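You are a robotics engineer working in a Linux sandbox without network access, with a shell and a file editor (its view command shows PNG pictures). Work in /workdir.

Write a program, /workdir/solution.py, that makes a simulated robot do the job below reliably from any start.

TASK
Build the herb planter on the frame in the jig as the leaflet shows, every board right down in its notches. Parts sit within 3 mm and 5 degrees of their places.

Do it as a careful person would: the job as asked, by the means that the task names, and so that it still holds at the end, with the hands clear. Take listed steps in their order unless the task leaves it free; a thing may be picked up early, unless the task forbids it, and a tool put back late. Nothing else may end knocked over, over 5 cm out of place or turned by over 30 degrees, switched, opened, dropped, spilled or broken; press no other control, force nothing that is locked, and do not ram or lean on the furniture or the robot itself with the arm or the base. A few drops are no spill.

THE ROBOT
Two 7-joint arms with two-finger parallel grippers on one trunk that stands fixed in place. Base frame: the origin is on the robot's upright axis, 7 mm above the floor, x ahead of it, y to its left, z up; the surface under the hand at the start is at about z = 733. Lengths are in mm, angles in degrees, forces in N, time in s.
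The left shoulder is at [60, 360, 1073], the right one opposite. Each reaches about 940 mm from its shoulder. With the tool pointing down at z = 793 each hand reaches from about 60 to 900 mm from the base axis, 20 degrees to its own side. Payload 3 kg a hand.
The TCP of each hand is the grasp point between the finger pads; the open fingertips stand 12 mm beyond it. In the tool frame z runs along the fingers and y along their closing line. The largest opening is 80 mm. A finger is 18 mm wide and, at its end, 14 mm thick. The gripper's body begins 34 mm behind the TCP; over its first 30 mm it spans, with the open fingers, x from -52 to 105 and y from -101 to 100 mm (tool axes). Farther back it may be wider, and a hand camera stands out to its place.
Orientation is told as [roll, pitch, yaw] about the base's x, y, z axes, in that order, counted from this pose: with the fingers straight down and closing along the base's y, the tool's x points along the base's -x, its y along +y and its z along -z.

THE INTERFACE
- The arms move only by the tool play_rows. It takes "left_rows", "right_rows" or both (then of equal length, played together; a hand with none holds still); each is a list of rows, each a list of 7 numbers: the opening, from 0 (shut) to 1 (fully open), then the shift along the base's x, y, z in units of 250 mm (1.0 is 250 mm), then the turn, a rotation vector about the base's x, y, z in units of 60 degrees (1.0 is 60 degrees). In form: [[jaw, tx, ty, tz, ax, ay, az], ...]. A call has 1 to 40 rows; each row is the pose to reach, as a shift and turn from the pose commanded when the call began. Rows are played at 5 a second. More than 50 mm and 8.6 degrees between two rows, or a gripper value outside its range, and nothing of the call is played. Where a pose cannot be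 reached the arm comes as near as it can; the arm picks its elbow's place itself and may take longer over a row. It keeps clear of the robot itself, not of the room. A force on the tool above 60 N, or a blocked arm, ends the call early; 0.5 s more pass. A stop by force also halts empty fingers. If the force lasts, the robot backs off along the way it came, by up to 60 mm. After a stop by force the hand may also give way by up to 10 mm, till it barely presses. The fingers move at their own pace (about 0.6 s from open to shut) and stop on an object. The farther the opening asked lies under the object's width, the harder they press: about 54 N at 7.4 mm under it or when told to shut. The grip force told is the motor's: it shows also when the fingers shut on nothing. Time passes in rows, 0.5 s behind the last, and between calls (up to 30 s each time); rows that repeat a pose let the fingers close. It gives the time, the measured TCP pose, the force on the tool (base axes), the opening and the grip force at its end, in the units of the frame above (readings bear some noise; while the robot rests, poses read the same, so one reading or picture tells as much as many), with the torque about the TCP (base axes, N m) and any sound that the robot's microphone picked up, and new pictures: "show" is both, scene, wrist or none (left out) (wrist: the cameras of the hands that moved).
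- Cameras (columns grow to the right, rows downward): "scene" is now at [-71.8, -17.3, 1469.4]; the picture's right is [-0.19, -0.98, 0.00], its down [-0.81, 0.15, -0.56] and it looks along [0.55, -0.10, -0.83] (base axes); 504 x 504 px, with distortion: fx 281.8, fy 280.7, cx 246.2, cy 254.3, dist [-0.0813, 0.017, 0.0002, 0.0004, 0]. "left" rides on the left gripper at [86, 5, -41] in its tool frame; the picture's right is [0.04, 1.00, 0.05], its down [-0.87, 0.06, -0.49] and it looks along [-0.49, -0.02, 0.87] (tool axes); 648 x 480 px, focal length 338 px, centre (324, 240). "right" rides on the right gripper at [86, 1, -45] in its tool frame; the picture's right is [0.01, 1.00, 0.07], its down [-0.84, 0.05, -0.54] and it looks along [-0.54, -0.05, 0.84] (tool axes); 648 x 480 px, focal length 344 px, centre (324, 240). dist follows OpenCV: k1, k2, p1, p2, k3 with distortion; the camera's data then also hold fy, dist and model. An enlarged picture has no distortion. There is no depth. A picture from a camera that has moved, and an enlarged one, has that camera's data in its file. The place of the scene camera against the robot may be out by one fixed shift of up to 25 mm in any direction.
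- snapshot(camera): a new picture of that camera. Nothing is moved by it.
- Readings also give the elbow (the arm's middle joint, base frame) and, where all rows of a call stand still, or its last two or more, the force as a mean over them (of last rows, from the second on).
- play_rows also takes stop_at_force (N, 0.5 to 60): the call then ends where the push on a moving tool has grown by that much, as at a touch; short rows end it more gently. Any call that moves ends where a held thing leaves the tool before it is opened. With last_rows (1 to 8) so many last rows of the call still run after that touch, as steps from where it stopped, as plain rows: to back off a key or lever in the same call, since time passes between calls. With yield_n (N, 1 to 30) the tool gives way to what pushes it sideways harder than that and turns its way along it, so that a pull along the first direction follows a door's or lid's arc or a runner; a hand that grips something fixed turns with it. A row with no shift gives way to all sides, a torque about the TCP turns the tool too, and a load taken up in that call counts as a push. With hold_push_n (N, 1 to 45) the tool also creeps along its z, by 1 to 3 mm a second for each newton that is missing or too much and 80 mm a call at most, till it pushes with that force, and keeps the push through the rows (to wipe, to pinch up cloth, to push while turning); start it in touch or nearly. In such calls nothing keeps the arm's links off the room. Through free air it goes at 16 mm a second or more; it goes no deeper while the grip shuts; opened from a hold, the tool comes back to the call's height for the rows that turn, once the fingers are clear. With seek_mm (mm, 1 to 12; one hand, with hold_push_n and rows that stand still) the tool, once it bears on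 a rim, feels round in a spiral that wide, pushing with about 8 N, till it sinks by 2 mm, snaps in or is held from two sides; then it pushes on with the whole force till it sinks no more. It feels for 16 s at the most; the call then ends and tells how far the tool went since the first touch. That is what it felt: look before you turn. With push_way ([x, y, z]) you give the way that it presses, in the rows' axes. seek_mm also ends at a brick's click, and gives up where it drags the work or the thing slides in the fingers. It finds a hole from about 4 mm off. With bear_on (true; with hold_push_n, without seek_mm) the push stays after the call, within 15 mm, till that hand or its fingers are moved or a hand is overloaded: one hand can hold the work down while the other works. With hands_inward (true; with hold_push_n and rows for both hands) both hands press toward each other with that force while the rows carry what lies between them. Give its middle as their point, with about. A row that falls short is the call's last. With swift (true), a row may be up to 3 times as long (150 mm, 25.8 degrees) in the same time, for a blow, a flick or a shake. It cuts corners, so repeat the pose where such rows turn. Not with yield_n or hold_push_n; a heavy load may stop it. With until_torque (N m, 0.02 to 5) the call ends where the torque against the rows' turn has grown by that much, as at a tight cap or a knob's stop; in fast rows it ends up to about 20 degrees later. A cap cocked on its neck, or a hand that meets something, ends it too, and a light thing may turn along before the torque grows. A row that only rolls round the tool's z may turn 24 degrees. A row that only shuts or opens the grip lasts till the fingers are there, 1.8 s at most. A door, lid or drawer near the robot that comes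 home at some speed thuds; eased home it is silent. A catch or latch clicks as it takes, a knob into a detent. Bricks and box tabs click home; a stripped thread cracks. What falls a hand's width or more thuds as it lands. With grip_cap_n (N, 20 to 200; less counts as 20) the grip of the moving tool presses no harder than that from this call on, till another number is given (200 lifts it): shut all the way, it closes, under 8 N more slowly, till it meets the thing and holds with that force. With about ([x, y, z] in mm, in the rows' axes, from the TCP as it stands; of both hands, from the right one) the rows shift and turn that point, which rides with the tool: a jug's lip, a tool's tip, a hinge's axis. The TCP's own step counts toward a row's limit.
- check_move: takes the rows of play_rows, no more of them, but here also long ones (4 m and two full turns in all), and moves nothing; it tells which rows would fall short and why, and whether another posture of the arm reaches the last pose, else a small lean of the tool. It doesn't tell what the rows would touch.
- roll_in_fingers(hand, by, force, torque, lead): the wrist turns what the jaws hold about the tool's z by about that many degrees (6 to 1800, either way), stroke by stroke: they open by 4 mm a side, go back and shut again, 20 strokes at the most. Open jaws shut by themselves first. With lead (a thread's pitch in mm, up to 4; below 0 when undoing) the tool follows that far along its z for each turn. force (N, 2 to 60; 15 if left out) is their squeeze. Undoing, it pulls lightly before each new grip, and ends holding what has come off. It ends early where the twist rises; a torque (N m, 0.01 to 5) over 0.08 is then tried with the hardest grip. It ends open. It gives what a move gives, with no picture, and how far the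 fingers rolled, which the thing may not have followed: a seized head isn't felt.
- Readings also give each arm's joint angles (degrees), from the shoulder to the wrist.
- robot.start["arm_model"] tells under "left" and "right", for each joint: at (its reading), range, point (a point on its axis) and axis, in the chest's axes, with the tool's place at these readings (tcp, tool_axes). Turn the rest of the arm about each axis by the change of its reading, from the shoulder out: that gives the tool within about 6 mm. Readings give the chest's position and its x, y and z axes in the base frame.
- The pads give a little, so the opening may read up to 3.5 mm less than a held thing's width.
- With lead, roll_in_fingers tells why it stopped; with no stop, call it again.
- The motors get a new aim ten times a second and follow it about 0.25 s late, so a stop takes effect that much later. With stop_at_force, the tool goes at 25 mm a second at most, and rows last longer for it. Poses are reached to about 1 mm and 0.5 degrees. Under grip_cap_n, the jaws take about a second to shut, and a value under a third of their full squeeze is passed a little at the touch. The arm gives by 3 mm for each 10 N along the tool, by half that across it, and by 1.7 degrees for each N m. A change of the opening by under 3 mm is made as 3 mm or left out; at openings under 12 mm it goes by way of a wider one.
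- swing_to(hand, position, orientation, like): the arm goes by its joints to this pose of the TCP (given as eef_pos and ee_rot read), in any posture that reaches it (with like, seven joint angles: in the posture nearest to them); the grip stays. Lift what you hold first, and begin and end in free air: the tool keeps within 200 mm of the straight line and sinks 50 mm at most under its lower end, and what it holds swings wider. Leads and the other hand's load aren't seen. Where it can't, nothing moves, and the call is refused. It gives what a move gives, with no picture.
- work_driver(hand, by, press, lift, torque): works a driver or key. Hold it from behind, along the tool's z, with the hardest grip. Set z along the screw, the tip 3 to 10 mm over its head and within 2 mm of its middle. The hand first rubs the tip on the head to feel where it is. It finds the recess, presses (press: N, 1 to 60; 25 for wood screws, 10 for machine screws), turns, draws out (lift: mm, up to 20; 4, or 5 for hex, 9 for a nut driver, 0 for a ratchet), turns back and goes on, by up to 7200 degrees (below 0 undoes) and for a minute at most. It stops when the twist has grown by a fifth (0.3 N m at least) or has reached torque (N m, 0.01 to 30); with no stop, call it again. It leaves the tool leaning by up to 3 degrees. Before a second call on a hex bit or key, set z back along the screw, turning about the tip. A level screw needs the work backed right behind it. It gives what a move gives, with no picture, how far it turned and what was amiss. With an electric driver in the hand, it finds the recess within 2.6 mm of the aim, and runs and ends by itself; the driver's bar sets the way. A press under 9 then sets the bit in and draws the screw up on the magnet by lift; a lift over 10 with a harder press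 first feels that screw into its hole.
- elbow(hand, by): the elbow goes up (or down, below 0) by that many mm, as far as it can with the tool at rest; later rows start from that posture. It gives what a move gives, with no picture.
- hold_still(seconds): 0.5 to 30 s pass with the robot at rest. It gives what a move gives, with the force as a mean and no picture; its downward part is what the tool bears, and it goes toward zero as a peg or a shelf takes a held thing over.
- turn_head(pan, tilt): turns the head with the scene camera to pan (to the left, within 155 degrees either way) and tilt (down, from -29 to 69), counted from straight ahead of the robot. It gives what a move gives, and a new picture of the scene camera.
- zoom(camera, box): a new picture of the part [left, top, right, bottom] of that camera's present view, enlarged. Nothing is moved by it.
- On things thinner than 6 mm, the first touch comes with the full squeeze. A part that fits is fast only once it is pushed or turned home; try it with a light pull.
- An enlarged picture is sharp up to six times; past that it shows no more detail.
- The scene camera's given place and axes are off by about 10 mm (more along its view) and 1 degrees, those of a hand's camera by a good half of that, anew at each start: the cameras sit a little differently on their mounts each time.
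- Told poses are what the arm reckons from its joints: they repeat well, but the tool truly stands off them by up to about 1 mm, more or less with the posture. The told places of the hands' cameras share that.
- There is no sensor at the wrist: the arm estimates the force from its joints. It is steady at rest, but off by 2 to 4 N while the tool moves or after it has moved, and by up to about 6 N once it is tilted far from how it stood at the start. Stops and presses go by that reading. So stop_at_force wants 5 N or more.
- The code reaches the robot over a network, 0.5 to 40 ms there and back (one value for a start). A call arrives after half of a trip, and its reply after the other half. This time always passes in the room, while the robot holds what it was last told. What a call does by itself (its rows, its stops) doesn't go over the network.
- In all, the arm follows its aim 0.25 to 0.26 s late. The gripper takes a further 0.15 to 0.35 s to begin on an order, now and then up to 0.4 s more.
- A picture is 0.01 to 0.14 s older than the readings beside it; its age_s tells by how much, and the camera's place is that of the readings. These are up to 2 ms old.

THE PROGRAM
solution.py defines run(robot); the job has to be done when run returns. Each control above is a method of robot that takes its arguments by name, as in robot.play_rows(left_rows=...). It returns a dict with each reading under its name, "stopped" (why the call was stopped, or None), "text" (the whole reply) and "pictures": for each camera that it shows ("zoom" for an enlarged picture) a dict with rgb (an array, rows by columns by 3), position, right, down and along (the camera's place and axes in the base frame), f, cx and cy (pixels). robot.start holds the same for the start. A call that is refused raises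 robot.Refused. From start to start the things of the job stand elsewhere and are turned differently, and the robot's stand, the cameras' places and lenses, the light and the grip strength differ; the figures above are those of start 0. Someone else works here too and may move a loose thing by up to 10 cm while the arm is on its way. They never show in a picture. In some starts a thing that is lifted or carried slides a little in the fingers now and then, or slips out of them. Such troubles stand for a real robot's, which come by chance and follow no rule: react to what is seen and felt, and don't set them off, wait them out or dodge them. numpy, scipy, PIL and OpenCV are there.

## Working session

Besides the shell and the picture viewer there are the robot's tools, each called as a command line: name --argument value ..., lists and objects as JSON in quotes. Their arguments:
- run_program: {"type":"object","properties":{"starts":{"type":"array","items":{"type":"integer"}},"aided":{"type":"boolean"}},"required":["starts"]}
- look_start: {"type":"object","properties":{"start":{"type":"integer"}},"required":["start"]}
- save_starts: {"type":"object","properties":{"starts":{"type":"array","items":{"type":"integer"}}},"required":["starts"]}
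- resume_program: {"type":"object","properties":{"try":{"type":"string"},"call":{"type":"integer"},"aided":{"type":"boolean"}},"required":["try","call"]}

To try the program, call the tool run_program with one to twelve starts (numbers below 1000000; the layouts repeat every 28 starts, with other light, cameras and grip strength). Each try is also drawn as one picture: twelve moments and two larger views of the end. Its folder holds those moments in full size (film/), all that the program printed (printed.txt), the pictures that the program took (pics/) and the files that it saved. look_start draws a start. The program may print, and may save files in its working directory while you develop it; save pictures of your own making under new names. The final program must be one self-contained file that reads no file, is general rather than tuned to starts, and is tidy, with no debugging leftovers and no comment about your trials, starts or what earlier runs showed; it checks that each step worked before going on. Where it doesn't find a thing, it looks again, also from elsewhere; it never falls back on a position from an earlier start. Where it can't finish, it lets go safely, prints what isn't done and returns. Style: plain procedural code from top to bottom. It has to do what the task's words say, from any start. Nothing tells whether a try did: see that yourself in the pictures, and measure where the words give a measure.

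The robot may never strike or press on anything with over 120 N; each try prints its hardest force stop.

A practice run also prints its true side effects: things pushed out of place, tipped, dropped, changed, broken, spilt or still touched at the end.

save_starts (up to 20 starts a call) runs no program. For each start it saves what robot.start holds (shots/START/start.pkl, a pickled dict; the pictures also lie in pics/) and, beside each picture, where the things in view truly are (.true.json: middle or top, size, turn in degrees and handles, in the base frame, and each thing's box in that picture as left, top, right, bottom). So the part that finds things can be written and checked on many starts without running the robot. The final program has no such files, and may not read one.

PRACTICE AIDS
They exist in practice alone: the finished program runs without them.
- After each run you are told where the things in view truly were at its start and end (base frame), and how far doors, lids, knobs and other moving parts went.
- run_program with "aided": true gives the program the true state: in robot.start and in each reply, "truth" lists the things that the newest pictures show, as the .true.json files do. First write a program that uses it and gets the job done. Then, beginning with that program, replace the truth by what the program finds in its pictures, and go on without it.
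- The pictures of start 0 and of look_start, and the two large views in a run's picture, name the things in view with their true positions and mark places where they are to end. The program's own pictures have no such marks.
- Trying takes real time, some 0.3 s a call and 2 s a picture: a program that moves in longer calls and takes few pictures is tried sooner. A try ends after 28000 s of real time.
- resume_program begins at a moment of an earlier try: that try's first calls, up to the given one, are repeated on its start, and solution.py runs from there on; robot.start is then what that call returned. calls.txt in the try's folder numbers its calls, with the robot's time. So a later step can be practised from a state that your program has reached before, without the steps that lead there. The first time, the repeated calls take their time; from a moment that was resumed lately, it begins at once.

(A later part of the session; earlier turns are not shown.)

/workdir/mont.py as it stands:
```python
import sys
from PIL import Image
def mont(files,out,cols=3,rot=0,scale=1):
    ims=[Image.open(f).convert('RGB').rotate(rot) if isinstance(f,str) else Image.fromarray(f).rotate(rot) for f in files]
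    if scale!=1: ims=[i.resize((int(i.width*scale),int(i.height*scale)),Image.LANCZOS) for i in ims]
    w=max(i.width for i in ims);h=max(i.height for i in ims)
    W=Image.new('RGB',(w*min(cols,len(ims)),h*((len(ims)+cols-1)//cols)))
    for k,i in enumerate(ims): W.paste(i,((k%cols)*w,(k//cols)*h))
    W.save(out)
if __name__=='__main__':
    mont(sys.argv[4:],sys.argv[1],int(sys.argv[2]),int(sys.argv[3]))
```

run_program --starts '[0]' --aided true

```text
start 0: the program ran to its end; ended at 21 s after 30 calls; force stops 0; side effects: none; picture: runs/004_start0/film.png
truly, at the start (base frame, mm): floor slat middle [843.0, -562.0, 741.0], turned -6.0 degrees; floor slat middle [803.0, -471.0, 741.0], turned -100.0 degrees; floor slat middle [589.0, -722.0, 741.0], turned -35.0 degrees; long notched board middle [516.0, -618.0, 754.0], turned 177.0 degrees; long notched board middle [658.0, 30.0, 754.0], turned -12.0 degrees; short notched board middle [639.0, -377.0, 740.0], turned -9.0 degrees; short notched board middle [600.0, -431.0, 754.0], turned -13.0 degrees; long notched board middle [668.0, 69.0, 754.0], turned -7.0 degrees; long notched board middle [622.0, 119.0, 754.0], turned -6.0 degrees; short notched board middle [442.0, -440.0, 740.0], turned 75.0 degrees; short notched board middle [565.0, -496.0, 754.0], turned -3.0 degrees; long notched board middle [660.0, -15.0, 754.0], turned -5.0 degrees; long notched board middle [603.0, 267.0, 754.0], turned -167.0 degrees; short notched board middle [632.0, -576.0, 754.0], turned -10.0 degrees; short notched board middle [346.0, -146.0, 754.0], turned 74.0 degrees; dowelled strip middle [717.0, 173.0, 751.0], turned 163.0 degrees
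truly, at the end (base frame, mm): floor slat middle [843.0, -562.0, 741.0], turned -6.0 degrees; floor slat middle [803.0, -471.0, 741.0], turned -100.0 degrees; floor slat middle [589.0, -722.0, 741.0], turned -35.0 degrees; long notched board middle [516.0, -618.0, 754.0], turned 177.0 degrees; long notched board middle [658.0, 30.0, 754.0], turned -12.0 degrees; short notched board middle [639.0, -377.0, 740.0], turned -9.0 degrees; short notched board middle [600.0, -431.0, 754.0], turned -13.0 degrees; long notched board middle [668.0, 69.0, 754.0], turned -7.0 degrees; long notched board middle [622.0, 119.0, 754.0], turned -6.0 degrees; short notched board middle [442.0, -440.0, 740.0], turned 75.0 degrees; short notched board middle [565.0, -496.0, 754.0], turned -3.0 degrees; long notched board middle [660.0, -15.0, 754.0], turned -5.0 degrees; long notched board middle [603.0, 267.0, 754.0], turned -167.0 degrees; short notched board middle [632.0, -576.0, 754.0], turned -10.0 degrees; short notched board middle [346.0, -146.0, 754.0], turned 74.0 degrees; dowelled strip middle [717.0, 173.0, 751.0], turned 163.0 degrees
, 1000] [-60, 0, 0] 8 real 0.11 1.17 2.2 None [449.8, 249.8, 999.9] [-60.2, 0.0, 0.0] [19.9, -12.2, -25.7, 151.1, 62.2, 67.2, -45.5] {'stopped': None, 'text': 'every row is in reach', 'every row is in reach': '', 'pictures': {}}
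right [520, -100, 1000] [0, 0, 0] 4 real 0.07 0.76 3.5 None [519.8, -99.6, 999.9] [-0.1, 0.1, -0.2] [15.1, 1.8, 14.5, 127.6, -0.6, 50.9, 30.1] {'stopped': None, 'text': 'every row is in reach', 'every row is in reach': '', 'pictures': {}}
left [520, 200, 1000] [0, -60, -90] 12 real 0.06 1.51 6.4 None [520.9, 200.2, 999.7] [0.2, -59.8, -90.5] [25.0, -0.1, -23.4, 138.6, 69.8, 67.0, -134.1] {'stopped': None, 'text': 'every row is in reach', 'every row is in reach': '', 'pictures': {}}
pic g0 1.06
right [520, -100, 1000] [0, 0, 90] 12 real 0.08 1.64 9.4 None [520.2, -99.9, 1000.2] [0.2, 0.1, 90.3] [13.8, 1.8, 15.7, 127.5, -0.6, 51.0, -60.4] {'stopped': None, 'text': 'every row is in reach', 'every row is in reach': '', 'pictures': {}}
pic g1 0.46
right [520, -100, 1000] [0, 0, 90] 1 real 0.06 0.74 10.9 None [520.3, -99.7, 1000.4] [-0.3, 0.2, 90.2] [13.8, 1.6, 15.8, 127.8, -1.0, 50.5, -60.0] {'stopped': None, 'text': 'every row is in reach', 'every row is in reach': '', 'pictures': {}}
pic g2 0.43
pic g2z 0.71
pic own3 0.43
right [520, -100, 1000] [0, 0, 180] 12 real 0.08 1.6 13.9 None [520.0, -100.0, 999.8] [0.1, -0.4, 179.8] [12.5, 1.9, 17.0, 127.5, -0.6, 51.1, -149.9] {'stopped': None, 'text': 'every row is in reach', 'every row is in reach': '', 'pictures': {}}
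pic g3 0.65
pic own0 0.65
right [520, -100, 1000] [0, 0, 180] 1 real 0.06 0.64 15.1 None [519.5, -100.1, 999.9] [0.2, 0.1, 179.7] [12.6, 1.6, 17.0, 127.9, -0.9, 50.6, -149.5] {'stopped': None, 'text': 'every row is in reach', 'every row is in reach': '', 'pictures': {}}
pic g3z 0.4
right [520, -100, 1000] [0, 0, 90] 12 real 0.07 1.37 18.1 None [520.1, -100.7, 999.8] [-0.2, 0.1, 89.9] [13.7, 1.6, 15.8, 127.9, -0.8, 50.5, -59.9] {'stopped': None, 'text': 'every row is in reach', 'every row is in reach': '', 'pictures': {}}
right [520, -100, 1000] [70, 0, 0] 14 real 0.06 1.78 21.4 None [520.6, -99.5, 1000.5] [70.1, -0.2, -0.1] [2.2, 4.6, 10.4, 136.9, 86.4, 66.1, -48.8] {'stopped': None, 'text': 'every row is in reach', 'every row is in reach': '', 'pictures': {}}
pic g4 0.69
pic s4 0.44
every row is in reach
right hand would fall short: row 5, 6, 7, 8, 9, 10, 11, 12 (row 5: the arm is stretched; short by 32.0 mm and 0.0 degrees; no clear posture reaches the last pose from here)
```

```bash
cd /workdir; cat runs/004_start0/printed.txt | cut -c1-500;  python3 -c "
import pickle
from mont import mont
d=pickle.load(open('runs/004_start0/pics.pkl','rb'))
mont([d[k]['rgb'] for k in ['g0','g1','g2','g2z','g3','g3z','g4','own3','own0']],'pics/a.png',3,180)"
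```

```text
left [450, 250, 1000] [-60, 0, 0] 8 real 0.11 1.17 2.2 None [449.8, 249.8, 999.9] [-60.2, 0.0, 0.0] [19.9, -12.2, -25.7, 151.1, 62.2, 67.2, -45.5] {'stopped': None, 'text': 'every row is in reach', 'every row is in reach': '', 'pictures': {}}
right [520, -100, 1000] [0, 0, 0] 4 real 0.07 0.76 3.5 None [519.8, -99.6, 999.9] [-0.1, 0.1, -0.2] [15.1, 1.8, 14.5, 127.6, -0.6, 50.9, 30.1] {'stopped': None, 'text': 'every row is in reach', 'every row is in reach': '', 'pictures': {}}
left [520, 200, 1000] [0, -60, -90] 12 real 0.06 1.51 6.4 None [520.9, 200.2, 999.7] [0.2, -59.8, -90.5] [25.0, -0.1, -23.4, 138.6, 69.8, 67.0, -134.1] {'stopped': None, 'text': 'every row is in reach', 'every row is in reach': '', 'pictures': {}}
pic g0 1.06
right [520, -100, 1000] [0, 0, 90] 12 real 0.08 1.64 9.4 None [520.2, -99.9, 1000.2] [0.2, 0.1, 90.3] [13.8, 1.8, 15.7, 127.5, -0.6, 51.0, -60.4] {'stopped': None, 'text': 'every row is in reach', 'every row is in reach': '', 'pictures': {}}
pic g1 0.46
right [520, -100, 1000] [0, 0, 90] 1 real 0.06 0.74 10.9 None [520.3, -99.7, 1000.4] [-0.3, 0.2, 90.2] [13.8, 1.6, 15.8, 127.8, -1.0, 50.5, -60.0] {'stopped': None, 'text': 'every row is in reach', 'every row is in reach': '', 'pictures': {}}
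pic g2 0.43
pic g2z 0.71
pic own3 0.43
right [520, -100, 1000] [0, 0, 180] 12 real 0.08 1.6 13.9 None [520.0, -100.0, 999.8] [0.1, -0.4, 179.8] [12.5, 1.9, 17.0, 127.5, -0.6, 51.1, -149.9] {'stopped': None, 'text': 'every row is in reach', 'every row is in reach': '', 'pictures': {}}
pic g3 0.65
pic own0 0.65
right [520, -100, 1000] [0, 0, 180] 1 real 0.06 0.64 15.1 None [519.5, -100.1, 999.9] [0.2, 0.1, 179.7] [12.6, 1.6, 17.0, 127.9, -0.9, 50.6, -149.5] {'stopped': None, 'text': 'every row is in reach', 'every row is in reach': '', 'pictures': {}}
pic g3z 0.4
right [520, -100, 1000] [0, 0, 90] 12 real 0.07 1.37 18.1 None [520.1, -100.7, 999.8] [-0.2, 0.1, 89.9] [13.7, 1.6, 15.8, 127.9, -0.8, 50.5, -59.9] {'stopped': None, 'text': 'every row is in reach', 'every row is in reach': '', 'pictures': {}}
right [520, -100, 1000] [70, 0, 0] 14 real 0.06 1.78 21.4 None [520.6, -99.5, 1000.5] [70.1, -0.2, -0.1] [2.2, 4.6, 10.4, 136.9, 86.4, 66.1, -48.8] {'stopped': None, 'text': 'every row is in reach', 'every row is in reach': '', 'pictures': {}}
pic g4 0.69
pic s4 0.44
every row is in reach
right hand would fall short: row 5, 6, 7, 8, 9, 10, 11, 12 (row 5: the arm is stretched; short by 32.0 mm and 0.0 degrees; no clear posture reaches the last pose from here)
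```

View /workdir/pics/a.png

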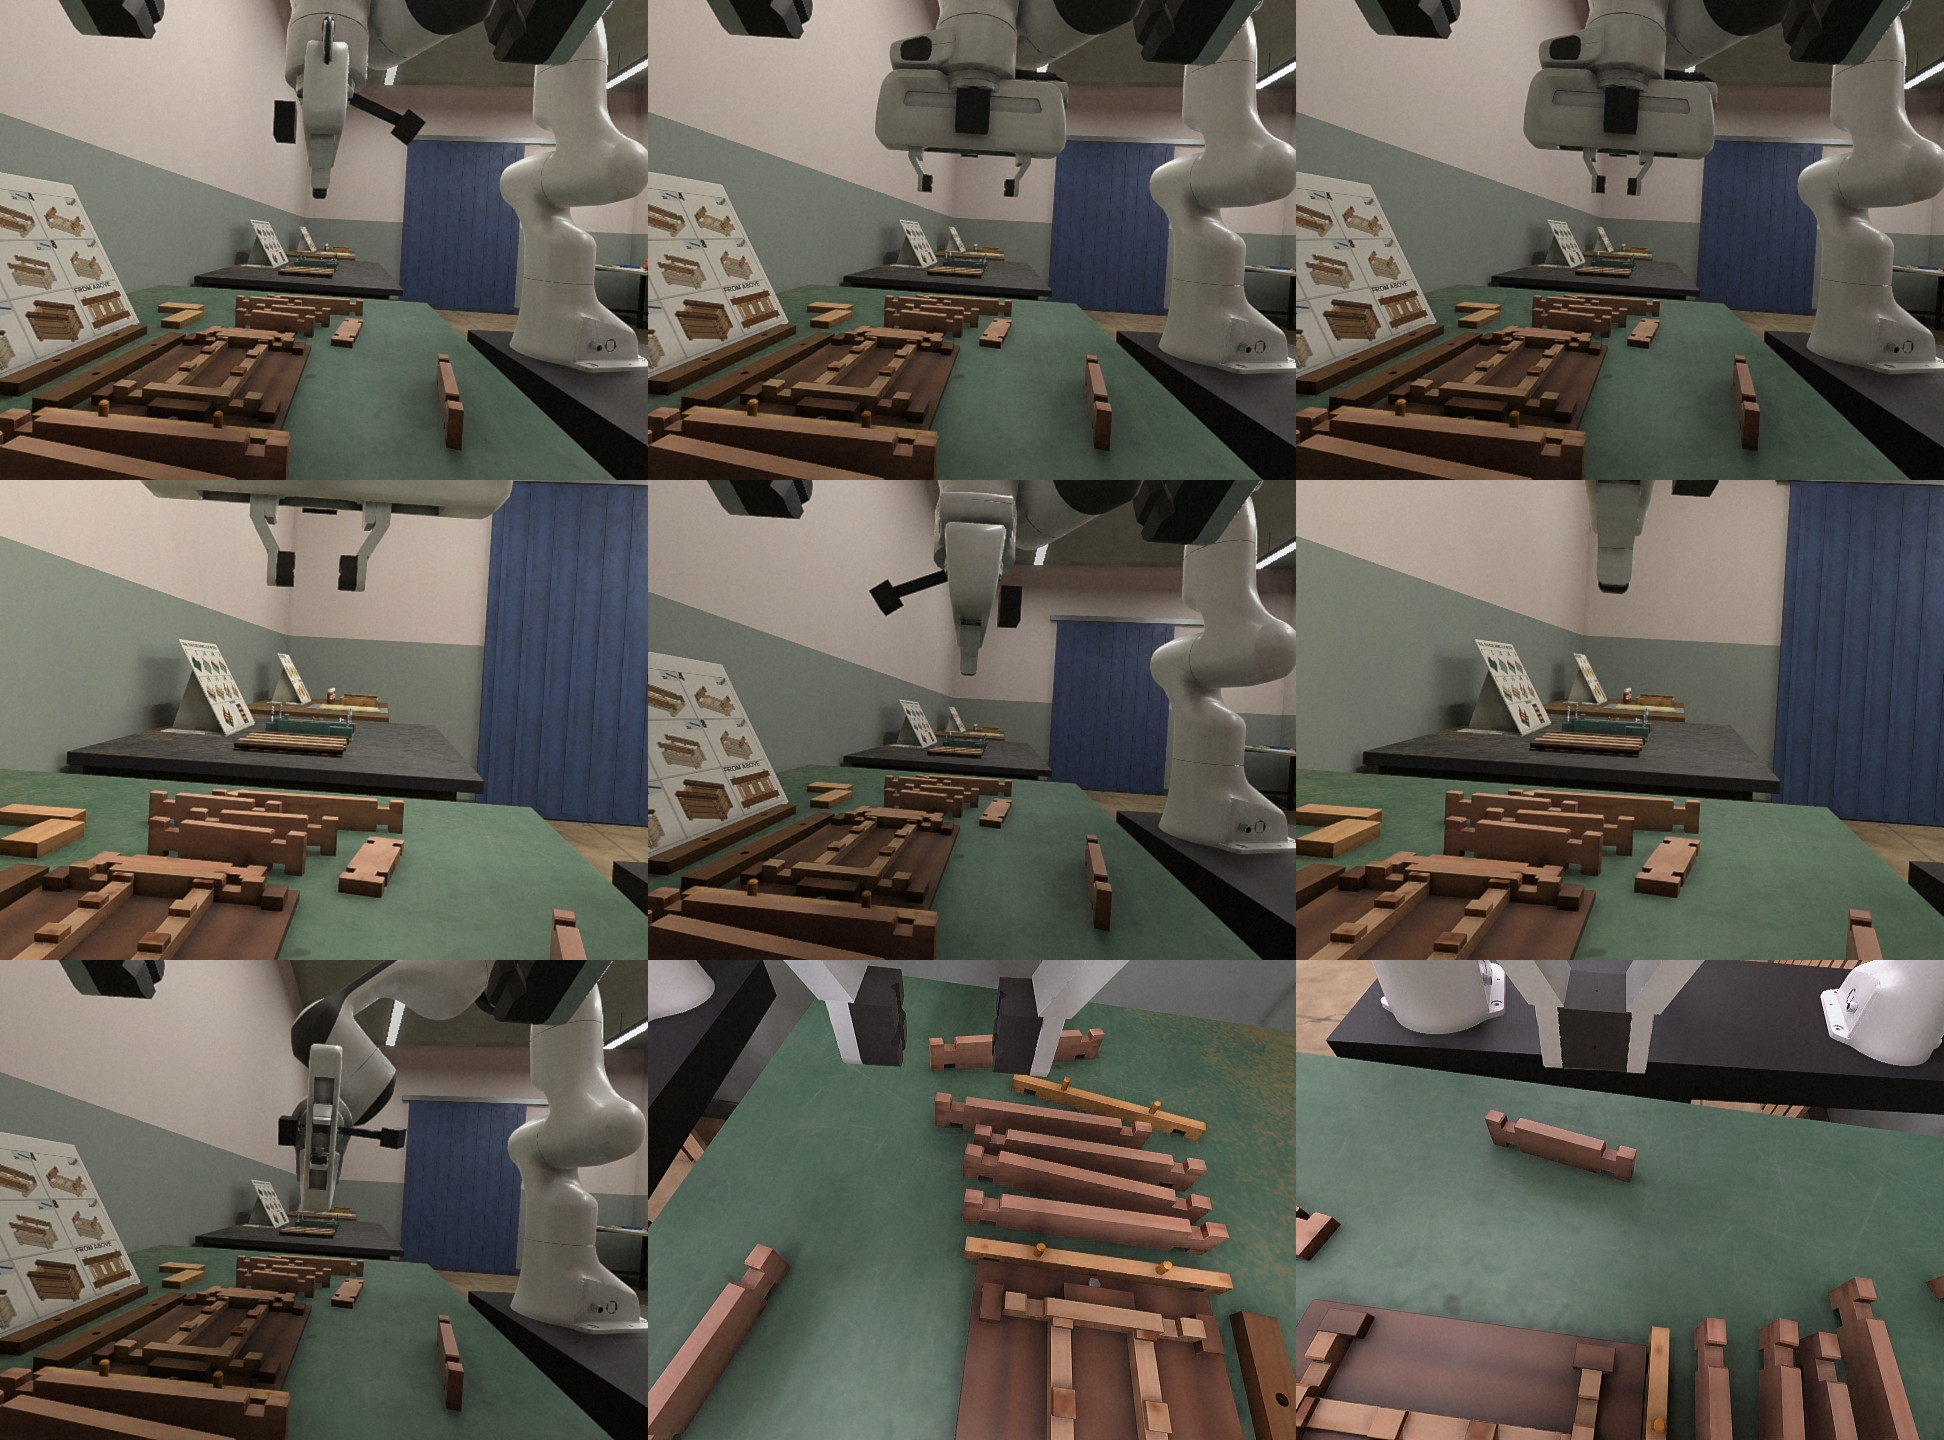

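```bash
cd /workdir; cat > solution.py <<'EOF'
import numpy as np, pickle, time
from scipy.spatial.transform import Rotation as Rot
R0=np.diag([-1.,1,-1])
def Rof(rpy): return Rot.from_euler('xyz',rpy,degrees=True).as_matrix()@R0
def run(robot):
    out=[]
    st={'r':robot.start}
    truth={}
    cmd={h:(np.array(robot.start[h+'_eef_pos']),np.array(robot.start[h+'_ee_rot'])) for h in('left','right')}
    def keep(r):
        for k,p in r['pictures'].items():
            p=dict(p); p['cam']=k; p['read']={a:b for a,b in r.items() if a not in('pictures','text','truth','arm_model')}
            out.append(p)
        for t in r.get('truth',[]): truth[(t['name'],tuple(t['centre']))]=t
    keep(robot.start)
    def go(goals):
        n=1
        for h,(p,o) in goals.items():
            n=max(n,int(max(np.linalg.norm(p-cmd[h][0])/45,np.linalg.norm(o-cmd[h][1])/7.5))+1)
        rows={}
        for h,(p,o) in goals.items():
            p0,o0=cmd[h]
            rows[h+'_rows']=[[1,*((p-p0)*min(k/n,1)/250),*(Rot.from_matrix(Rof(o0+(o-o0)*min(k/n,1))@Rof(o0).T).as_rotvec(degrees=True)/60)] for k in range(1,n+2)]
            cmd[h]=(p,o)
        st['r']=r=robot.play_rows(**rows)
        for h in goals:
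            print(h,cmd[h],r['time'],r['stopped'],r[h+'_eef_pos'],r[h+'_ee_rot'],r[h+'_joint angles'])
            keep(robot.snapshot(camera=h))
    sc=robot.start['pictures']['scene']
    yc=(sc['position']+sc['along']*(650-sc['position'][0])/sc['along'][0])[1]
    def view(x,y,z,o):
        return np.array([x,y,z])-Rof(o)@[86,0,-43],np.array(o,float)
    for k in range(4):
        go({'right':view(500,yc-80-140*k,1080,[[10,0,0,-20][k],20,0]),'left':view(500,yc+380-125*k,1080,[[20,0,0,-15][k],20,0])})
    go({'right':view(640,yc-560,1080,[0,15,85]),'left':view(640,yc+80,1080,[0,15,-85])})
    for k in range(3,-1,-1):
        go({'right':view(780,yc-80-140*k,1080,[0,30,170]),'left':view(780,yc+380-125*k,1080,[0,30,-170])})
    pickle.dump((out,list(truth.values())),open('pics.pkl','wb'))
    print(len(truth),' '*3000)
EOF
```

```text
(no output)
```

run_program --starts '[0,4,7,10]' --aided true

```text
start 0: the program ran to its end; ended at 14 s after 27 calls; force stops 0; side effects: none; picture: runs/005_start0/film.png
truly, at the start (base frame, mm): floor slat middle [843.0, -562.0, 741.0], turned -6.0 degrees; floor slat middle [803.0, -471.0, 741.0], turned -100.0 degrees; floor slat middle [589.0, -722.0, 741.0], turned -35.0 degrees; long notched board middle [516.0, -618.0, 754.0], turned 177.0 degrees; long notched board middle [658.0, 30.0, 754.0], turned -12.0 degrees; short notched board middle [639.0, -377.0, 740.0], turned -9.0 degrees; short notched board middle [600.0, -431.0, 754.0], turned -13.0 degrees; long notched board middle [668.0, 69.0, 754.0], turned -7.0 degrees; long notched board middle [622.0, 119.0, 754.0], turned -6.0 degrees; short notched board middle [442.0, -440.0, 740.0], turned 75.0 degrees; short notched board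 middle [565.0, -496.0, 754.0], turned -3.0 degrees; long notched board middle [660.0, -15.0, 754.0], turned -5.0 degrees; long notched board middle [603.0, 267.0, 754.0], turned -167.0 degrees; short notched board middle [632.0, -576.0, 754.0], turned -10.0 degrees; short notched board middle [346.0, -146.0, 754.0], turned 74.0 degrees; dowelled strip middle [717.0, 173.0, 751.0], turned 163.0 degrees
truly, at the end (base frame, mm): floor slat middle [843.0, -562.0, 741.0], turned -6.0 degrees; floor slat middle [803.0, -471.0, 741.0], turned -100.0 degrees; floor slat middle [589.0, -722.0, 741.0], turned -35.0 degrees; long notched board middle [516.0, -618.0, 754.0], turned 177.0 degrees; long notched board middle [658.0, 30.0, 754.0], turned -12.0 degrees; short notched board middle [639.0, -377.0, 740.0], turned -9.0 degrees; short notched board middle [600.0, -431.0, 754.0], turned -13.0 degrees; long notched board middle [668.0, 69.0, 754.0], turned -7.0 degrees; long notched board middle [622.0, 119.0, 754.0], turned -6.0 degrees; short notched board middle [442.0, -440.0, 740.0], turned 75.0 degrees; short notched board middle [565.0, -496.0, 754.0], turned -3.0 degrees; long notched board middle [660.0, -15.0, 754.0], turned -5.0 degrees; long notched board middle [603.0, 267.0, 754.0], turned -167.0 degrees; short notched board middle [632.0, -576.0, 754.0], turned -10.0 degrees; short notched board middle [346.0, -146.0, 754.0], turned 74.0 degrees; dowelled strip middle [717.0, 173.0, 751.0], turned 163.0 degrees

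start 4: the program ran to its end; ended at 20 s after 27 calls; force stops 0; side effects: none; picture: runs/005_start4/film.png
truly, at the start (base frame, mm): floor slat middle [858.0, -385.0, 755.0], turned 36.0 degrees; floor slat middle [777.0, -501.0, 755.0], turned -111.0 degrees; floor slat middle [860.0, -667.0, 755.0], turned -45.0 degrees; long notched board middle [761.0, 0.0, 766.0], turned -13.0 degrees; long notched board middle [599.0, -435.0, 766.0], turned -17.0 degrees; short notched board middle [486.0, -219.0, 766.0], turned 123.0 degrees; short notched board middle [645.0, -401.0, 766.0], turned -7.0 degrees; long notched board middle [785.0, 81.0, 766.0], turned -13.0 degrees; long notched board middle [757.0, 137.0, 754.0], turned 162.0 degrees; short notched board middle [769.0, 42.0, 766.0], turned -16.0 degrees; short notched board middle [612.0, -486.0, 766.0], turned -11.0 degrees; long notched board middle [825.0, 178.0, 754.0], turned 167.0 degrees; long notched board middle [911.0, 309.0, 754.0], turned 111.0 degrees; short notched board middle [628.0, -548.0, 754.0], turned -11.0 degrees; short notched board middle [692.0, -712.0, 754.0], turned 1.0 degrees; dowelled strip middle [551.0, -25.0, 764.0], turned -177.0 degrees
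truly, at the end (base frame, mm): floor slat middle [858.0, -385.0, 755.0], turned 36.0 degrees; floor slat middle [777.0, -501.0, 755.0], turned -111.0 degrees; floor slat middle [860.0, -667.0, 755.0], turned -45.0 degrees; long notched board middle [761.0, 0.0, 766.0], turned -13.0 degrees; long notched board middle [599.0, -435.0, 766.0], turned -17.0 degrees; short notched board middle [486.0, -219.0, 766.0], turned 123.0 degrees; short notched board middle [645.0, -401.0, 766.0], turned -7.0 degrees; long notched board middle [785.0, 81.0, 766.0], turned -13.0 degrees; long notched board middle [757.0, 137.0, 754.0], turned 162.0 degrees; short notched board middle [769.0, 42.0, 766.0], turned -16.0 degrees; short notched board middle [612.0, -486.0, 766.0], turned -11.0 degrees; long notched board middle [825.0, 178.0, 754.0], turned 167.0 degrees; long notched board middle [911.0, 309.0, 754.0], turned 111.0 degrees; short notched board middle [628.0, -548.0, 754.0], turned -11.0 degrees; short notched board middle [692.0, -712.0, 754.0], turned 1.0 degrees; dowelled strip middle [551.0, -25.0, 764.0], turned -177.0 degrees

start 7: the program ran to its end; ended at 15 s after 27 calls; force stops 0; side effects: none; picture: runs/005_start7/film.png
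truly, at the start (base frame, mm): floor slat middle [778.0, -545.0, 757.0], turned 145.0 degrees; floor slat middle [856.0, -695.0, 757.0], turned 3.0 degrees; floor slat middle [680.0, -678.0, 757.0], turned -6.0 degrees; long notched board middle [774.0, -196.0, 769.0], turned -15.0 degrees; long notched board middle [770.0, 35.0, 769.0], turned 159.0 degrees; short notched board middle [617.0, -489.0, 769.0], turned -10.0 degrees; short notched board middle [525.0, -510.0, 769.0], turned -24.0 degrees; long notched board middle [814.0, -76.0, 756.0], turned 164.0 degrees; long notched board middle [502.0, -316.0, 769.0], turned 65.0 degrees; short notched board middle [500.0, -538.0, 769.0], turned -25.0 degrees; short notched board middle [730.0, -126.0, 769.0], turned 166.0 degrees; long notched board middle [551.0, -601.0, 769.0], turned -7.0 degrees; long notched board middle [827.0, 124.0, 756.0], turned 159.0 degrees; short notched board middle [526.0, -676.0, 756.0], turned -14.0 degrees; short notched board middle [706.0, -791.0, 756.0], turned 134.0 degrees; dowelled strip middle [501.0, -41.0, 766.0], turned -71.0 degrees
truly, at the end (base frame, mm): floor slat middle [778.0, -545.0, 757.0], turned 145.0 degrees; floor slat middle [856.0, -695.0, 757.0], turned 3.0 degrees; floor slat middle [680.0, -678.0, 757.0], turned -6.0 degrees; long notched board middle [774.0, -196.0, 769.0], turned -15.0 degrees; long notched board middle [770.0, 35.0, 769.0], turned 159.0 degrees; short notched board middle [617.0, -489.0, 769.0], turned -10.0 degrees; short notched board middle [525.0, -510.0, 769.0], turned -24.0 degrees; long notched board middle [814.0, -76.0, 756.0], turned 164.0 degrees; long notched board middle [502.0, -316.0, 769.0], turned 65.0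 degrees; short notched board middle [500.0, -538.0, 769.0], turned -25.0 degrees; short notched board middle [730.0, -126.0, 769.0], turned 166.0 degrees; long notched board middle [551.0, -601.0, 769.0], turned -7.0 degrees; long notched board middle [827.0, 124.0, 756.0], turned 159.0 degrees; short notched board middle [526.0, -676.0, 756.0], turned -14.0 degrees; short notched board middle [706.0, -791.0, 756.0], turned 134.0 degrees; dowelled strip middle [501.0, -41.0, 766.0], turned -71.0 degrees

start 10: the program ran to its end; ended at 21 s after 27 calls; force stops 0; side effects: none; picture: runs/005_start10/film.png
truly, at the start (base frame, mm): floor slat middle [819.0, -122.0, 740.0], turned -67.0 degrees; floor slat middle [773.0, -262.0, 740.0], turned 40.0 degrees; floor slat middle [903.0, -216.0, 740.0], turned -34.0 degrees; long notched board middle [491.0, 364.0, 752.0], turned -172.0 degrees; long notched board middle [397.0, -163.0, 752.0], turned 172.0 degrees; short notched board middle [613.0, -136.0, 752.0], turned 4.0 degrees; short notched board middle [662.0, 227.0, 752.0], turned 179.0 degrees; long notched board middle [636.0, 324.0, 752.0], turned -3.0 degrees; long notched board middle [623.0, 276.0, 752.0], turned -178.0 degrees; short notched board middle [628.0, -233.0, 739.0], turned -176.0 degrees; short notched board middle [591.0, -291.0, 752.0], turned -4.0 degrees; long notched board middle [664.0, 456.0, 752.0], turned 26.0 degrees; long notched board middle [542.0, 506.0, 739.0], turned 9.0 degrees; short notched board middle [438.0, 169.0, 752.0], turned -100.0 degrees; short notched board middle [812.0, -400.0, 739.0], turned -162.0 degrees; dowelled strip middle [667.0, -186.0, 749.0], turned -177.0 degrees
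truly, at the end (base frame, mm): floor slat middle [819.0, -122.0, 740.0], turned -67.0 degrees; floor slat middle [773.0, -262.0, 740.0], turned 40.0 degrees; floor slat middle [903.0, -216.0, 740.0], turned -34.0 degrees; long notched board middle [491.0, 364.0, 752.0], turned -172.0 degrees; long notched board middle [397.0, -163.0, 752.0], turned 172.0 degrees; short notched board middle [613.0, -136.0, 752.0], turned 4.0 degrees; short notched board middle [662.0, 227.0, 752.0], turned 179.0 degrees; long notched board middle [636.0, 324.0, 752.0], turned -3.0 degrees; long notched board middle [623.0, 276.0, 752.0], turned -178.0 degrees; short notched board middle [628.0, -233.0, 739.0], turned -176.0 degrees; short notched board middle [591.0, -291.0, 752.0], turned -4.0 degrees; long notched board middle [664.0, 456.0, 752.0], turned 26.0 degrees; long notched board middle [542.0, 506.0, 739.0], turned 9.0 degrees; short notched board middle [438.0, 169.0, 752.0], turned -100.0 degrees; short notched board middle [812.0, -400.0, 739.0], turned -162.0 degrees; dowelled strip middle [667.0, -186.0, 749.0], turned -177.0 degrees
```

```bash
cd /workdir; ls runs; cat runs/005_start0/printed.txt | cut -c1-250; df -h . | tail -1
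```

```text
002_start0
003_start0
004_start0
005_start0
005_start10
005_start4
005_start7
right (array([ 566.33012957, -226.13533931, 1010.7933548 ]), array([10., 20.,  0.])) 1.7 None [566.5, -225.7, 1010.9] [10.2, 20.2, 0.2] [8.6, 9.8, 1.6, 113.2, 13.7, 75.6, 6.3]
left (array([ 566.99363178,  241.10465522, 1012.61631215]), array([20., 20.,  0.])) 1.7 None [567.5, 241.1, 1012.7] [19.8, 19.8, 0.0] [15.9, 13.3, 2.3, 107.9, -13.5, 83.8, 19.2]
right (array([ 566.10669922, -373.60221095, 1010.17948498]), array([ 0., 20.,  0.])) 3.4 None [566.0, -373.8, 1010.2] [0.2, 20.0, 0.1] [2.8, 8.2, -4.4, 114.6, 0.2, 77.1, -1.8]
left (array([ 566.10669922,  101.39778905, 1010.17948498]), array([ 0., 20.,  0.])) 3.4 None [566.3, 101.2, 1009.9] [-0.1, 20.2, -0.1] [17.4, 17.8, 7.7, 101.8, 6.3, 79.0, 22.9]
right (array([ 566.10669922, -513.60221095, 1010.17948498]), array([ 0., 20.,  0.])) 5.1 None [565.8, -513.5, 1010.2] [0.2, 20.0, 0.1] [-5.1, 11.7, -10.6, 110.3, -3.1, 77.5, -14.7]
left (array([ 566.10669922,  -23.60221095, 1010.17948498]), array([ 0., 20.,  0.])) 5.1 None [566.5, -23.8, 1009.9] [-0.1, 20.3, -0.1] [24.9, 29.3, 11.2, 85.0, 6.2, 82.8, 33.8]
right (array([ 566.99363178, -668.30907711, 1012.61631215]), array([-20.,  20.,   0.])) 6.7 None [566.8, -668.7, 1012.4] [-20.0, 20.0, -0.1] [-8.5, 16.9, -16.9, 106.4, -23.4, 68.3, -17.7]
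left (array([ 566.60782354, -159.73142989, 1011.55631271]), array([-15.,  20.,   0.])) 6.7 None [566.7, -160.0, 1011.3] [-15.1, 20.0, -0.1] [29.0, 40.2, 15.9, 71.1, 14.8, 74.9, 39.7]
right (array([ 646.27001918, -641.93556377, 1016.20675159]), array([ 0., 15., 85.])) 8.0 None [593.6, -659.4, 1014.3] [-13.5, 18.5, 28.4] [-11.1, 14.9, -13.6, 109.4, -22.8, 58.3, -42.4]
left (array([ 646.27001918, -145.26885812, 1016.20675159]), array([  0.,  15., -85.])) 8.0 None [588.9, -154.1, 1012.5] [-10.5, 18.4, -24.6] [34.8, 61.5, 15.3, 30.6, 2.6, 102.7, 21.3]
right (array([ 727.82667294, -644.40264571,  999.76090764]), array([  0.,  30., 170.])) 8.9 None [600.4, -659.6, 1012.9] [-14.3, 19.2, 35.3] [-11.3, 14.7, -13.2, 110.6, -25.1, 54.8, -47.1]
left (array([ 727.82667294, -157.80177618,  999.76090764]), array([   0.,   30., -170.])) 8.9 None [587.8, -153.7, 1011.9] [-10.5, 18.5, -25.1] [34.8, 61.2, 15.3, 31.3, 2.5, 102.6, 20.9]
right (array([ 727.82667294, -504.40264571,  999.76090764]), array([  0.,  30., 170.])) 10.8 None [600.5, -519.4, 1012.6] [-14.3, 19.2, 35.2] [-2.7, 8.2, -7.7, 118.0, -26.3, 59.7, -33.3]
left (array([727.82667294, -32.80177618, 999.76090764]), array([   0.,   30., -170.])) 10.8 None [587.8, -28.2, 1012.1] [-10.5, 18.5, -25.0] [19.0, 34.1, 18.3, 78.6, 3.6, 84.9, 11.6]
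right (array([ 727.82667294, -364.40264571,  999.76090764]), array([  0.,  30., 170.])) 12.5 None [600.5, -379.3, 1012.7] [-14.5, 19.1, 35.1] [5.4, 7.3, -0.8, 118.0, -24.2, 65.9, -20.7]
left (array([727.82667294,  92.19822382, 999.76090764]), array([   0.,   30., -170.])) 12.5 None [588.1, 96.3, 1012.0] [-10.5, 18.5, -25.0] [9.8, 22.2, 15.7, 95.9, 4.8, 81.0, 0.5]
right (array([ 727.82667294, -224.40264571,  999.76090764]), array([  0.,  30., 170.])) 14.2 None [600.5, -239.5, 1012.4] [-14.5, 19.1, 35.1] [13.4, 12.2, 5.6, 110.4, -21.3, 73.1, -9.4]
left (array([727.82667294, 217.19822382, 999.76090764]), array([   0.,   30., -170.])) 14.2 None [588.0, 221.5, 1012.2] [-10.5, 18.5, -25.0] [2.1, 15.1, 11.3, 105.3, 3.8, 80.0, -11.1]
16                                                                                                                                                                                                                                                        
/dev/vda        252G  1.6G   80G   2% /
```

```bash
cd /workdir; python3 -c "
import pickle
from mont import mont
L=[]
for s in (7,10):
  d,t=pickle.load(open(f'runs/005_start{s}/pics.pkl','rb'))
  for i in (0,2,4,9,15,20):
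    L.append(d[i]['rgb'][::-1,::-1].copy() if i else d[i]['rgb']); print(s,i,d[i]['cam'],d[i]['position'],d[i]['along'])
mont(L,'pics/a.png',3,0,0.8)"
```

```text
7 0 scene [ -49.9  -33.2 1504.5] [ 0.7658 -0.2228 -0.6032]
7 2 left [ 461.2   32.8 1084.8] [ 0.5504 -0.0102 -0.8348]
7 4 left [ 501.3  139.3 1080.6] [ 0.2493  0.2771 -0.928 ]
7 9 right [ 499.2 -738.  1078.2] [ 0.2533 -0.3414 -0.9051]
7 15 right [ 512.1 -611.9 1076.8] [ 0.3265 -0.2626 -0.908 ]
7 20 left [ 502.1  142.1 1082.3] [ 0.2415 -0.2283 -0.9432]
10 0 scene [ -64.1   10.2 1476.6] [ 0.6181  0.0634 -0.7835]
10 2 left [ 388.7  224.7 1031.6] [ 0.5613 -0.0394 -0.8266]
10 4 left [ 494.5  457.3 1078.5] [ 0.2602  0.2425 -0.9346]
10 9 right [ 498.2 -417.1 1083.9] [ 0.2839 -0.3403 -0.8965]
10 15 right [ 781.5 -276.6 1083.5] [-0.0736  0.0781 -0.9943]
10 20 left [ 783.1  470.8 1081.6] [-0.0787  0.0287 -0.9965]
```

View /workdir/pics/a.png

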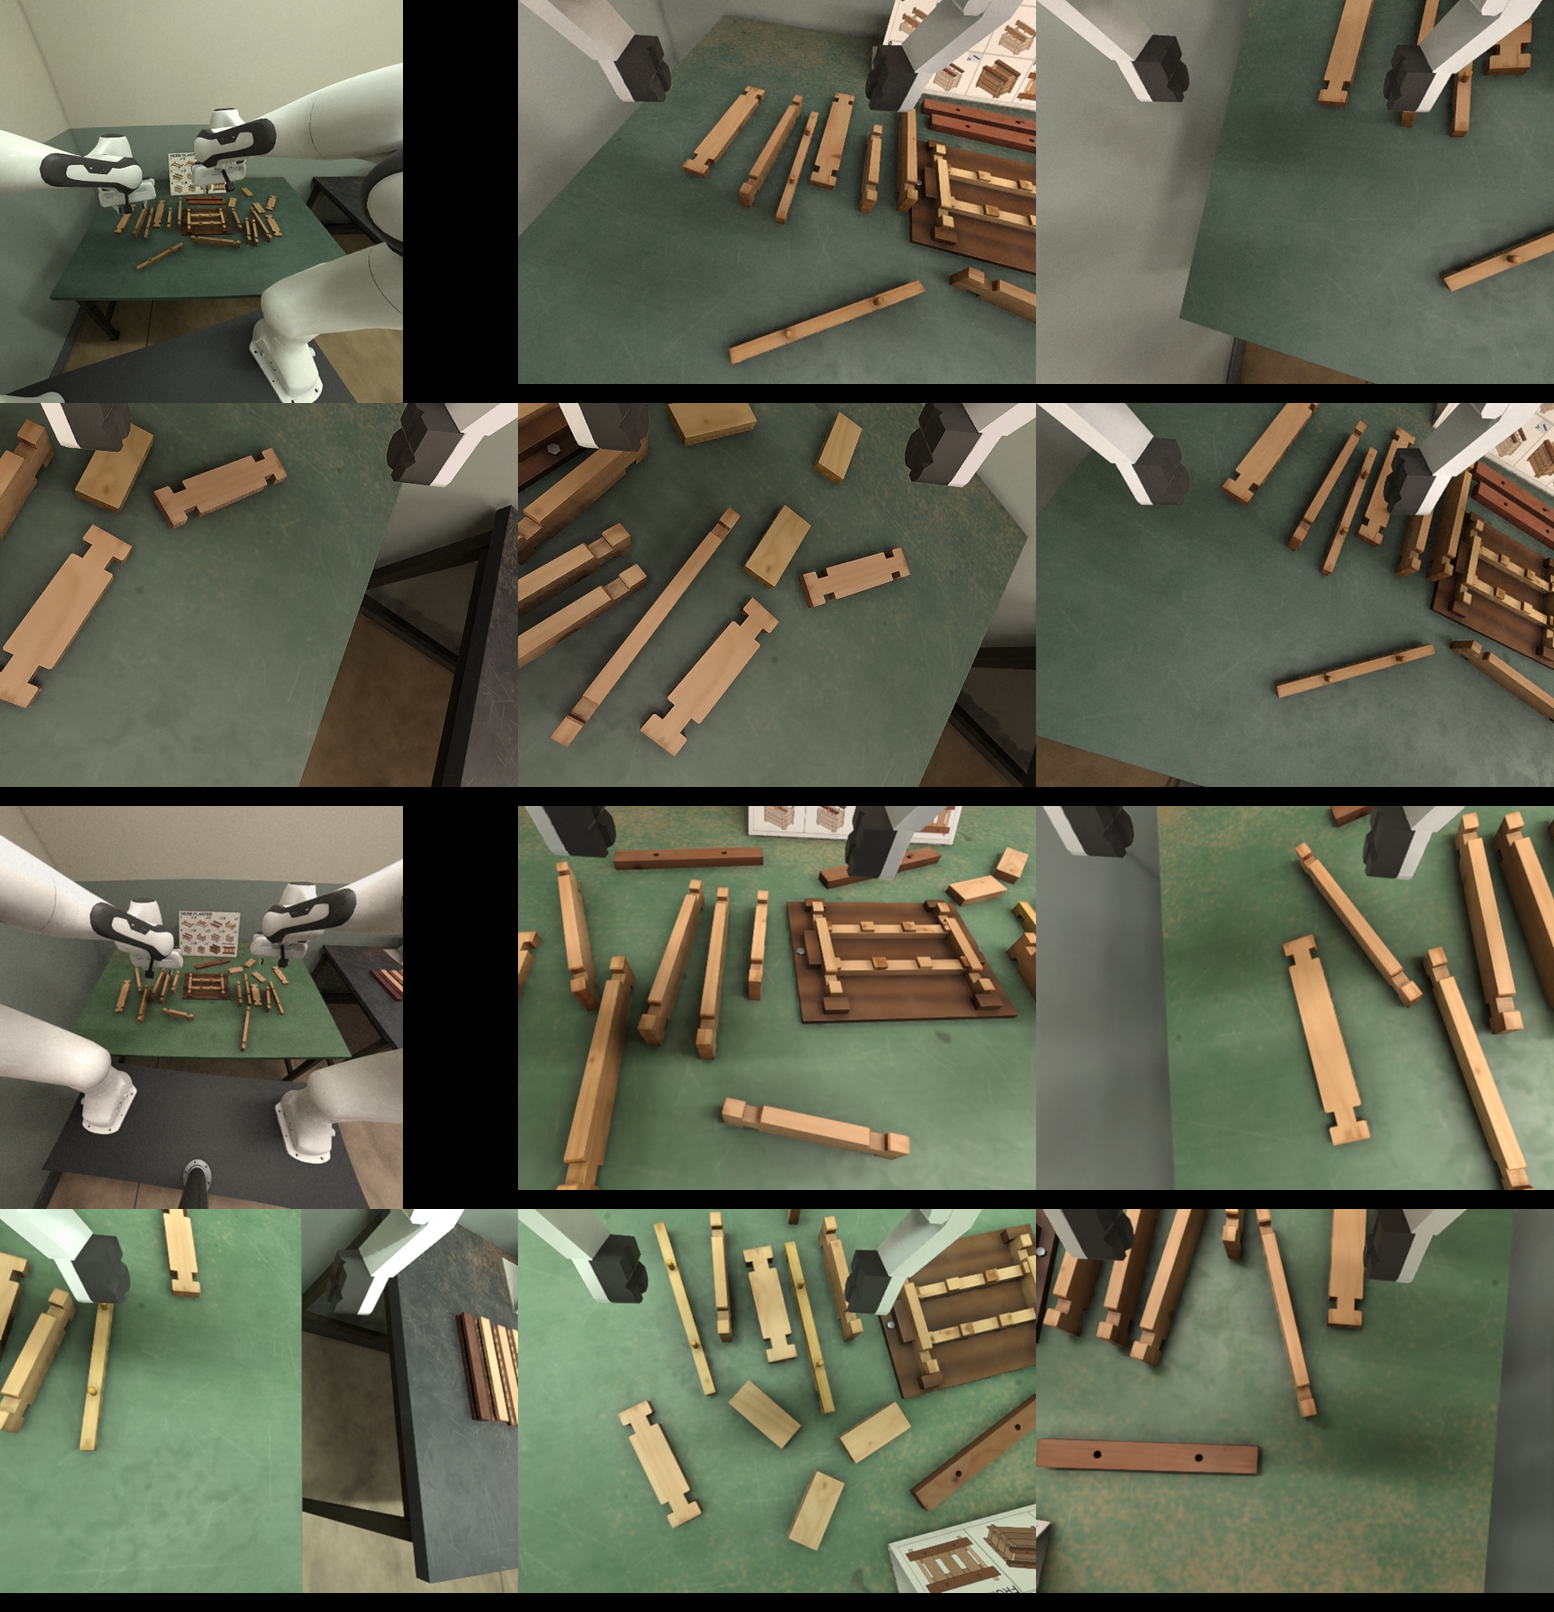

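save_starts --starts '[28,35,56]'

```text
shots/28: start.pkl, pics/000_scene.true.json, pics/000_right.true.json, pics/000_left.true.json
shots/35: start.pkl, pics/000_scene.true.json, pics/000_right.true.json, pics/000_left.true.json
shots/56: start.pkl, pics/000_scene.true.json, pics/000_right.true.json, pics/000_left.true.json
```

```bash
cd /workdir; python3 -c "
import json
for s in (0,28,56,7,35):
    t=json.load(open(f'shots/{s}/pics/000_scene.true.json'))['things']
    print(s,t[3]['size'],[(th['name'][:2],*map(int,th['centre'][:2]),int(th['yaw']),th['tilt']) for th in t[:9]])
import pickle,numpy as np,cv2
from mont import mont
L=[]
for s,ii in ((7,(2,15,4)),(10,(15,20,9)),(4,(16,17,3)),(0,(3,1,4))):
  d,t=pickle.load(open(f'runs/005_start{s}/pics.pkl','rb'))
  for i in ii:
    a=cv2.GaussianBlur(d[i]['rgb'].astype(np.float32),(0,0),1)+4
    c=np.log(a[...,0]/a[...,1]); 
    h,e=np.histogram(c,np.arange(-.8,.8,.05)); print(s,i,(100*h/h.sum()).round().astype(int).tolist())
    L.append(cv2.applyColorMap(np.clip(128+c*250,0,255).astype(np.uint8),cv2.COLORMAP_JET)[::-1,::-1,::-1].copy())
mont(L,'pics/a.png',3,0,0.6)
d,t=pickle.load(open(f'runs/005_start7/pics.pkl','rb'));p=d[4]
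for u,v,z in((648-249,30,60),(648-180,480-397,749),(648-265,480-0,749)):
  r=p['along']+p['right']*(u-324)/p['f']+p['down']*(v-240)/p['f'];print(p['position']+r*(z-p['position'][2])/r[2])
"
```

```text
0 [253.0, 15.0, 42.0] [('fl', 843, -562, -6, 0), ('fl', 803, -471, -100, 0), ('fl', 589, -722, -35, 0), ('lo', 516, -618, 177, 0), ('lo', 658, 30, -12, 0), ('sh', 639, -377, -9, 90), ('sh', 600, -431, -13, 0), ('lo', 668, 69, -7, 0), ('lo', 622, 119, -6, 0)]
28 [253.0, 15.0, 42.0] [('fl', 844, -562, -6, 0), ('fl', 803, -471, -100, 0), ('fl', 589, -722, -35, 0), ('lo', 516, -618, 177, 0), ('lo', 658, 30, -12, 0), ('sh', 639, -377, -8, 90), ('sh', 600, -431, -13, 0), ('lo', 668, 70, -7, 0), ('lo', 622, 119, -6, 0)]
56 [253.0, 15.0, 42.0] [('fl', 844, -562, -6, 0), ('fl', 803, -471, -100, 0), ('fl', 589, -722, -35, 0), ('lo', 516, -618, 177, 0), ('lo', 658, 30, -12, 0), ('sh', 639, -377, -8, 90), ('sh', 600, -431, -13, 0), ('lo', 668, 70, -7, 0), ('lo', 622, 119, -6, 0)]
7 [243.0, 14.0, 40.0] [('fl', 778, -545, 145, 0), ('fl', 856, -695, 3, 0), ('fl', 680, -678, -6, 0), ('lo', 774, -196, -15, 0), ('lo', 770, 35, 159, 0), ('sh', 617, -489, -10, 0), ('sh', 525, -510, -24, 0), ('lo', 814, -76, 164, 90), ('lo', 502, -316, 65, 0)]
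35 [243.0, 14.0, 40.0] [('fl', 778, -545, 145, 0), ('fl', 856, -696, 3, 0), ('fl', 680, -678, -6, 0), ('lo', 773, -196, -15, 0), ('lo', 770, 35, 159, 0), ('sh', 617, -489, -10, 0), ('sh', 525, -510, -24, 0), ('lo', 814, -76, 164, 90), ('lo', 502, -316, 65, 0)]
7 2 [0, 0, 0, 0, 0, 0, 0, 0, 0, 0, 0, 0, 4, 30, 19, 6, 15, 7, 1, 1, 2, 5, 2, 2, 3, 1, 1, 0, 0, 0, 0]
7 15 [0, 0, 0, 0, 0, 0, 0, 0, 0, 0, 0, 0, 0, 3, 38, 20, 6, 7, 3, 1, 8, 7, 3, 1, 1, 0, 0, 0, 0, 0, 0]
7 4 [0, 0, 0, 0, 0, 0, 0, 0, 0, 0, 0, 0, 3, 28, 22, 5, 33, 3, 0, 0, 2, 3, 1, 0, 0, 0, 0, 0, 0, 0, 0]
10 15 [0, 0, 0, 0, 0, 0, 0, 0, 0, 0, 7, 37, 15, 3, 5, 6, 1, 2, 9, 4, 6, 4, 1, 0, 0, 0, 0, 0, 0, 0, 0]
10 20 [0, 0, 0, 0, 0, 0, 0, 0, 0, 0, 0, 7, 14, 20, 17, 17, 5, 4, 1, 1, 3, 4, 3, 3, 1, 0, 0, 0, 0, 0, 0]
10 9 [0, 0, 0, 0, 0, 0, 0, 0, 0, 0, 7, 34, 7, 1, 17, 9, 8, 10, 4, 2, 1, 1, 0, 0, 0, 0, 0, 0, 0, 0, 0]
4 16 [0, 0, 0, 0, 0, 0, 0, 0, 0, 0, 0, 0, 0, 6, 23, 17, 6, 4, 6, 3, 1, 3, 7, 13, 6, 3, 1, 0, 0, 0, 0]
4 17 [0, 0, 0, 0, 0, 0, 0, 0, 0, 0, 0, 0, 3, 28, 15, 4, 6, 5, 1, 7, 10, 11, 8, 1, 0, 0, 0, 0, 0, 0, 0]
4 3 [0, 0, 0, 0, 0, 0, 0, 0, 0, 0, 0, 0, 11, 34, 16, 1, 6, 2, 1, 2, 7, 9, 10, 2, 0, 0, 0, 0, 0, 0, 0]
0 3 [0, 0, 0, 0, 0, 0, 0, 0, 0, 0, 0, 6, 18, 20, 4, 1, 4, 3, 1, 1, 1, 6, 9, 11, 10, 2, 0, 0, 0, 0, 0]
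0 1 [0, 0, 0, 0, 0, 0, 0, 0, 0, 0, 0, 10, 23, 14, 2, 3, 4, 9, 2, 2, 1, 5, 6, 8, 9, 2, 0, 0, 0, 0, 0]
0 4 [0, 0, 0, 0, 0, 0, 0, 0, 0, 0, 2, 19, 17, 17, 1, 30, 3, 1, 0, 0, 3, 3, 2, 1, 0, 0, 0, 0, 0, 0, 0]
[121.58548704 763.62737407  60.        ]
[431.20808906 432.28925518 749.        ]
[967.74452098 294.29374579 749.        ]
```

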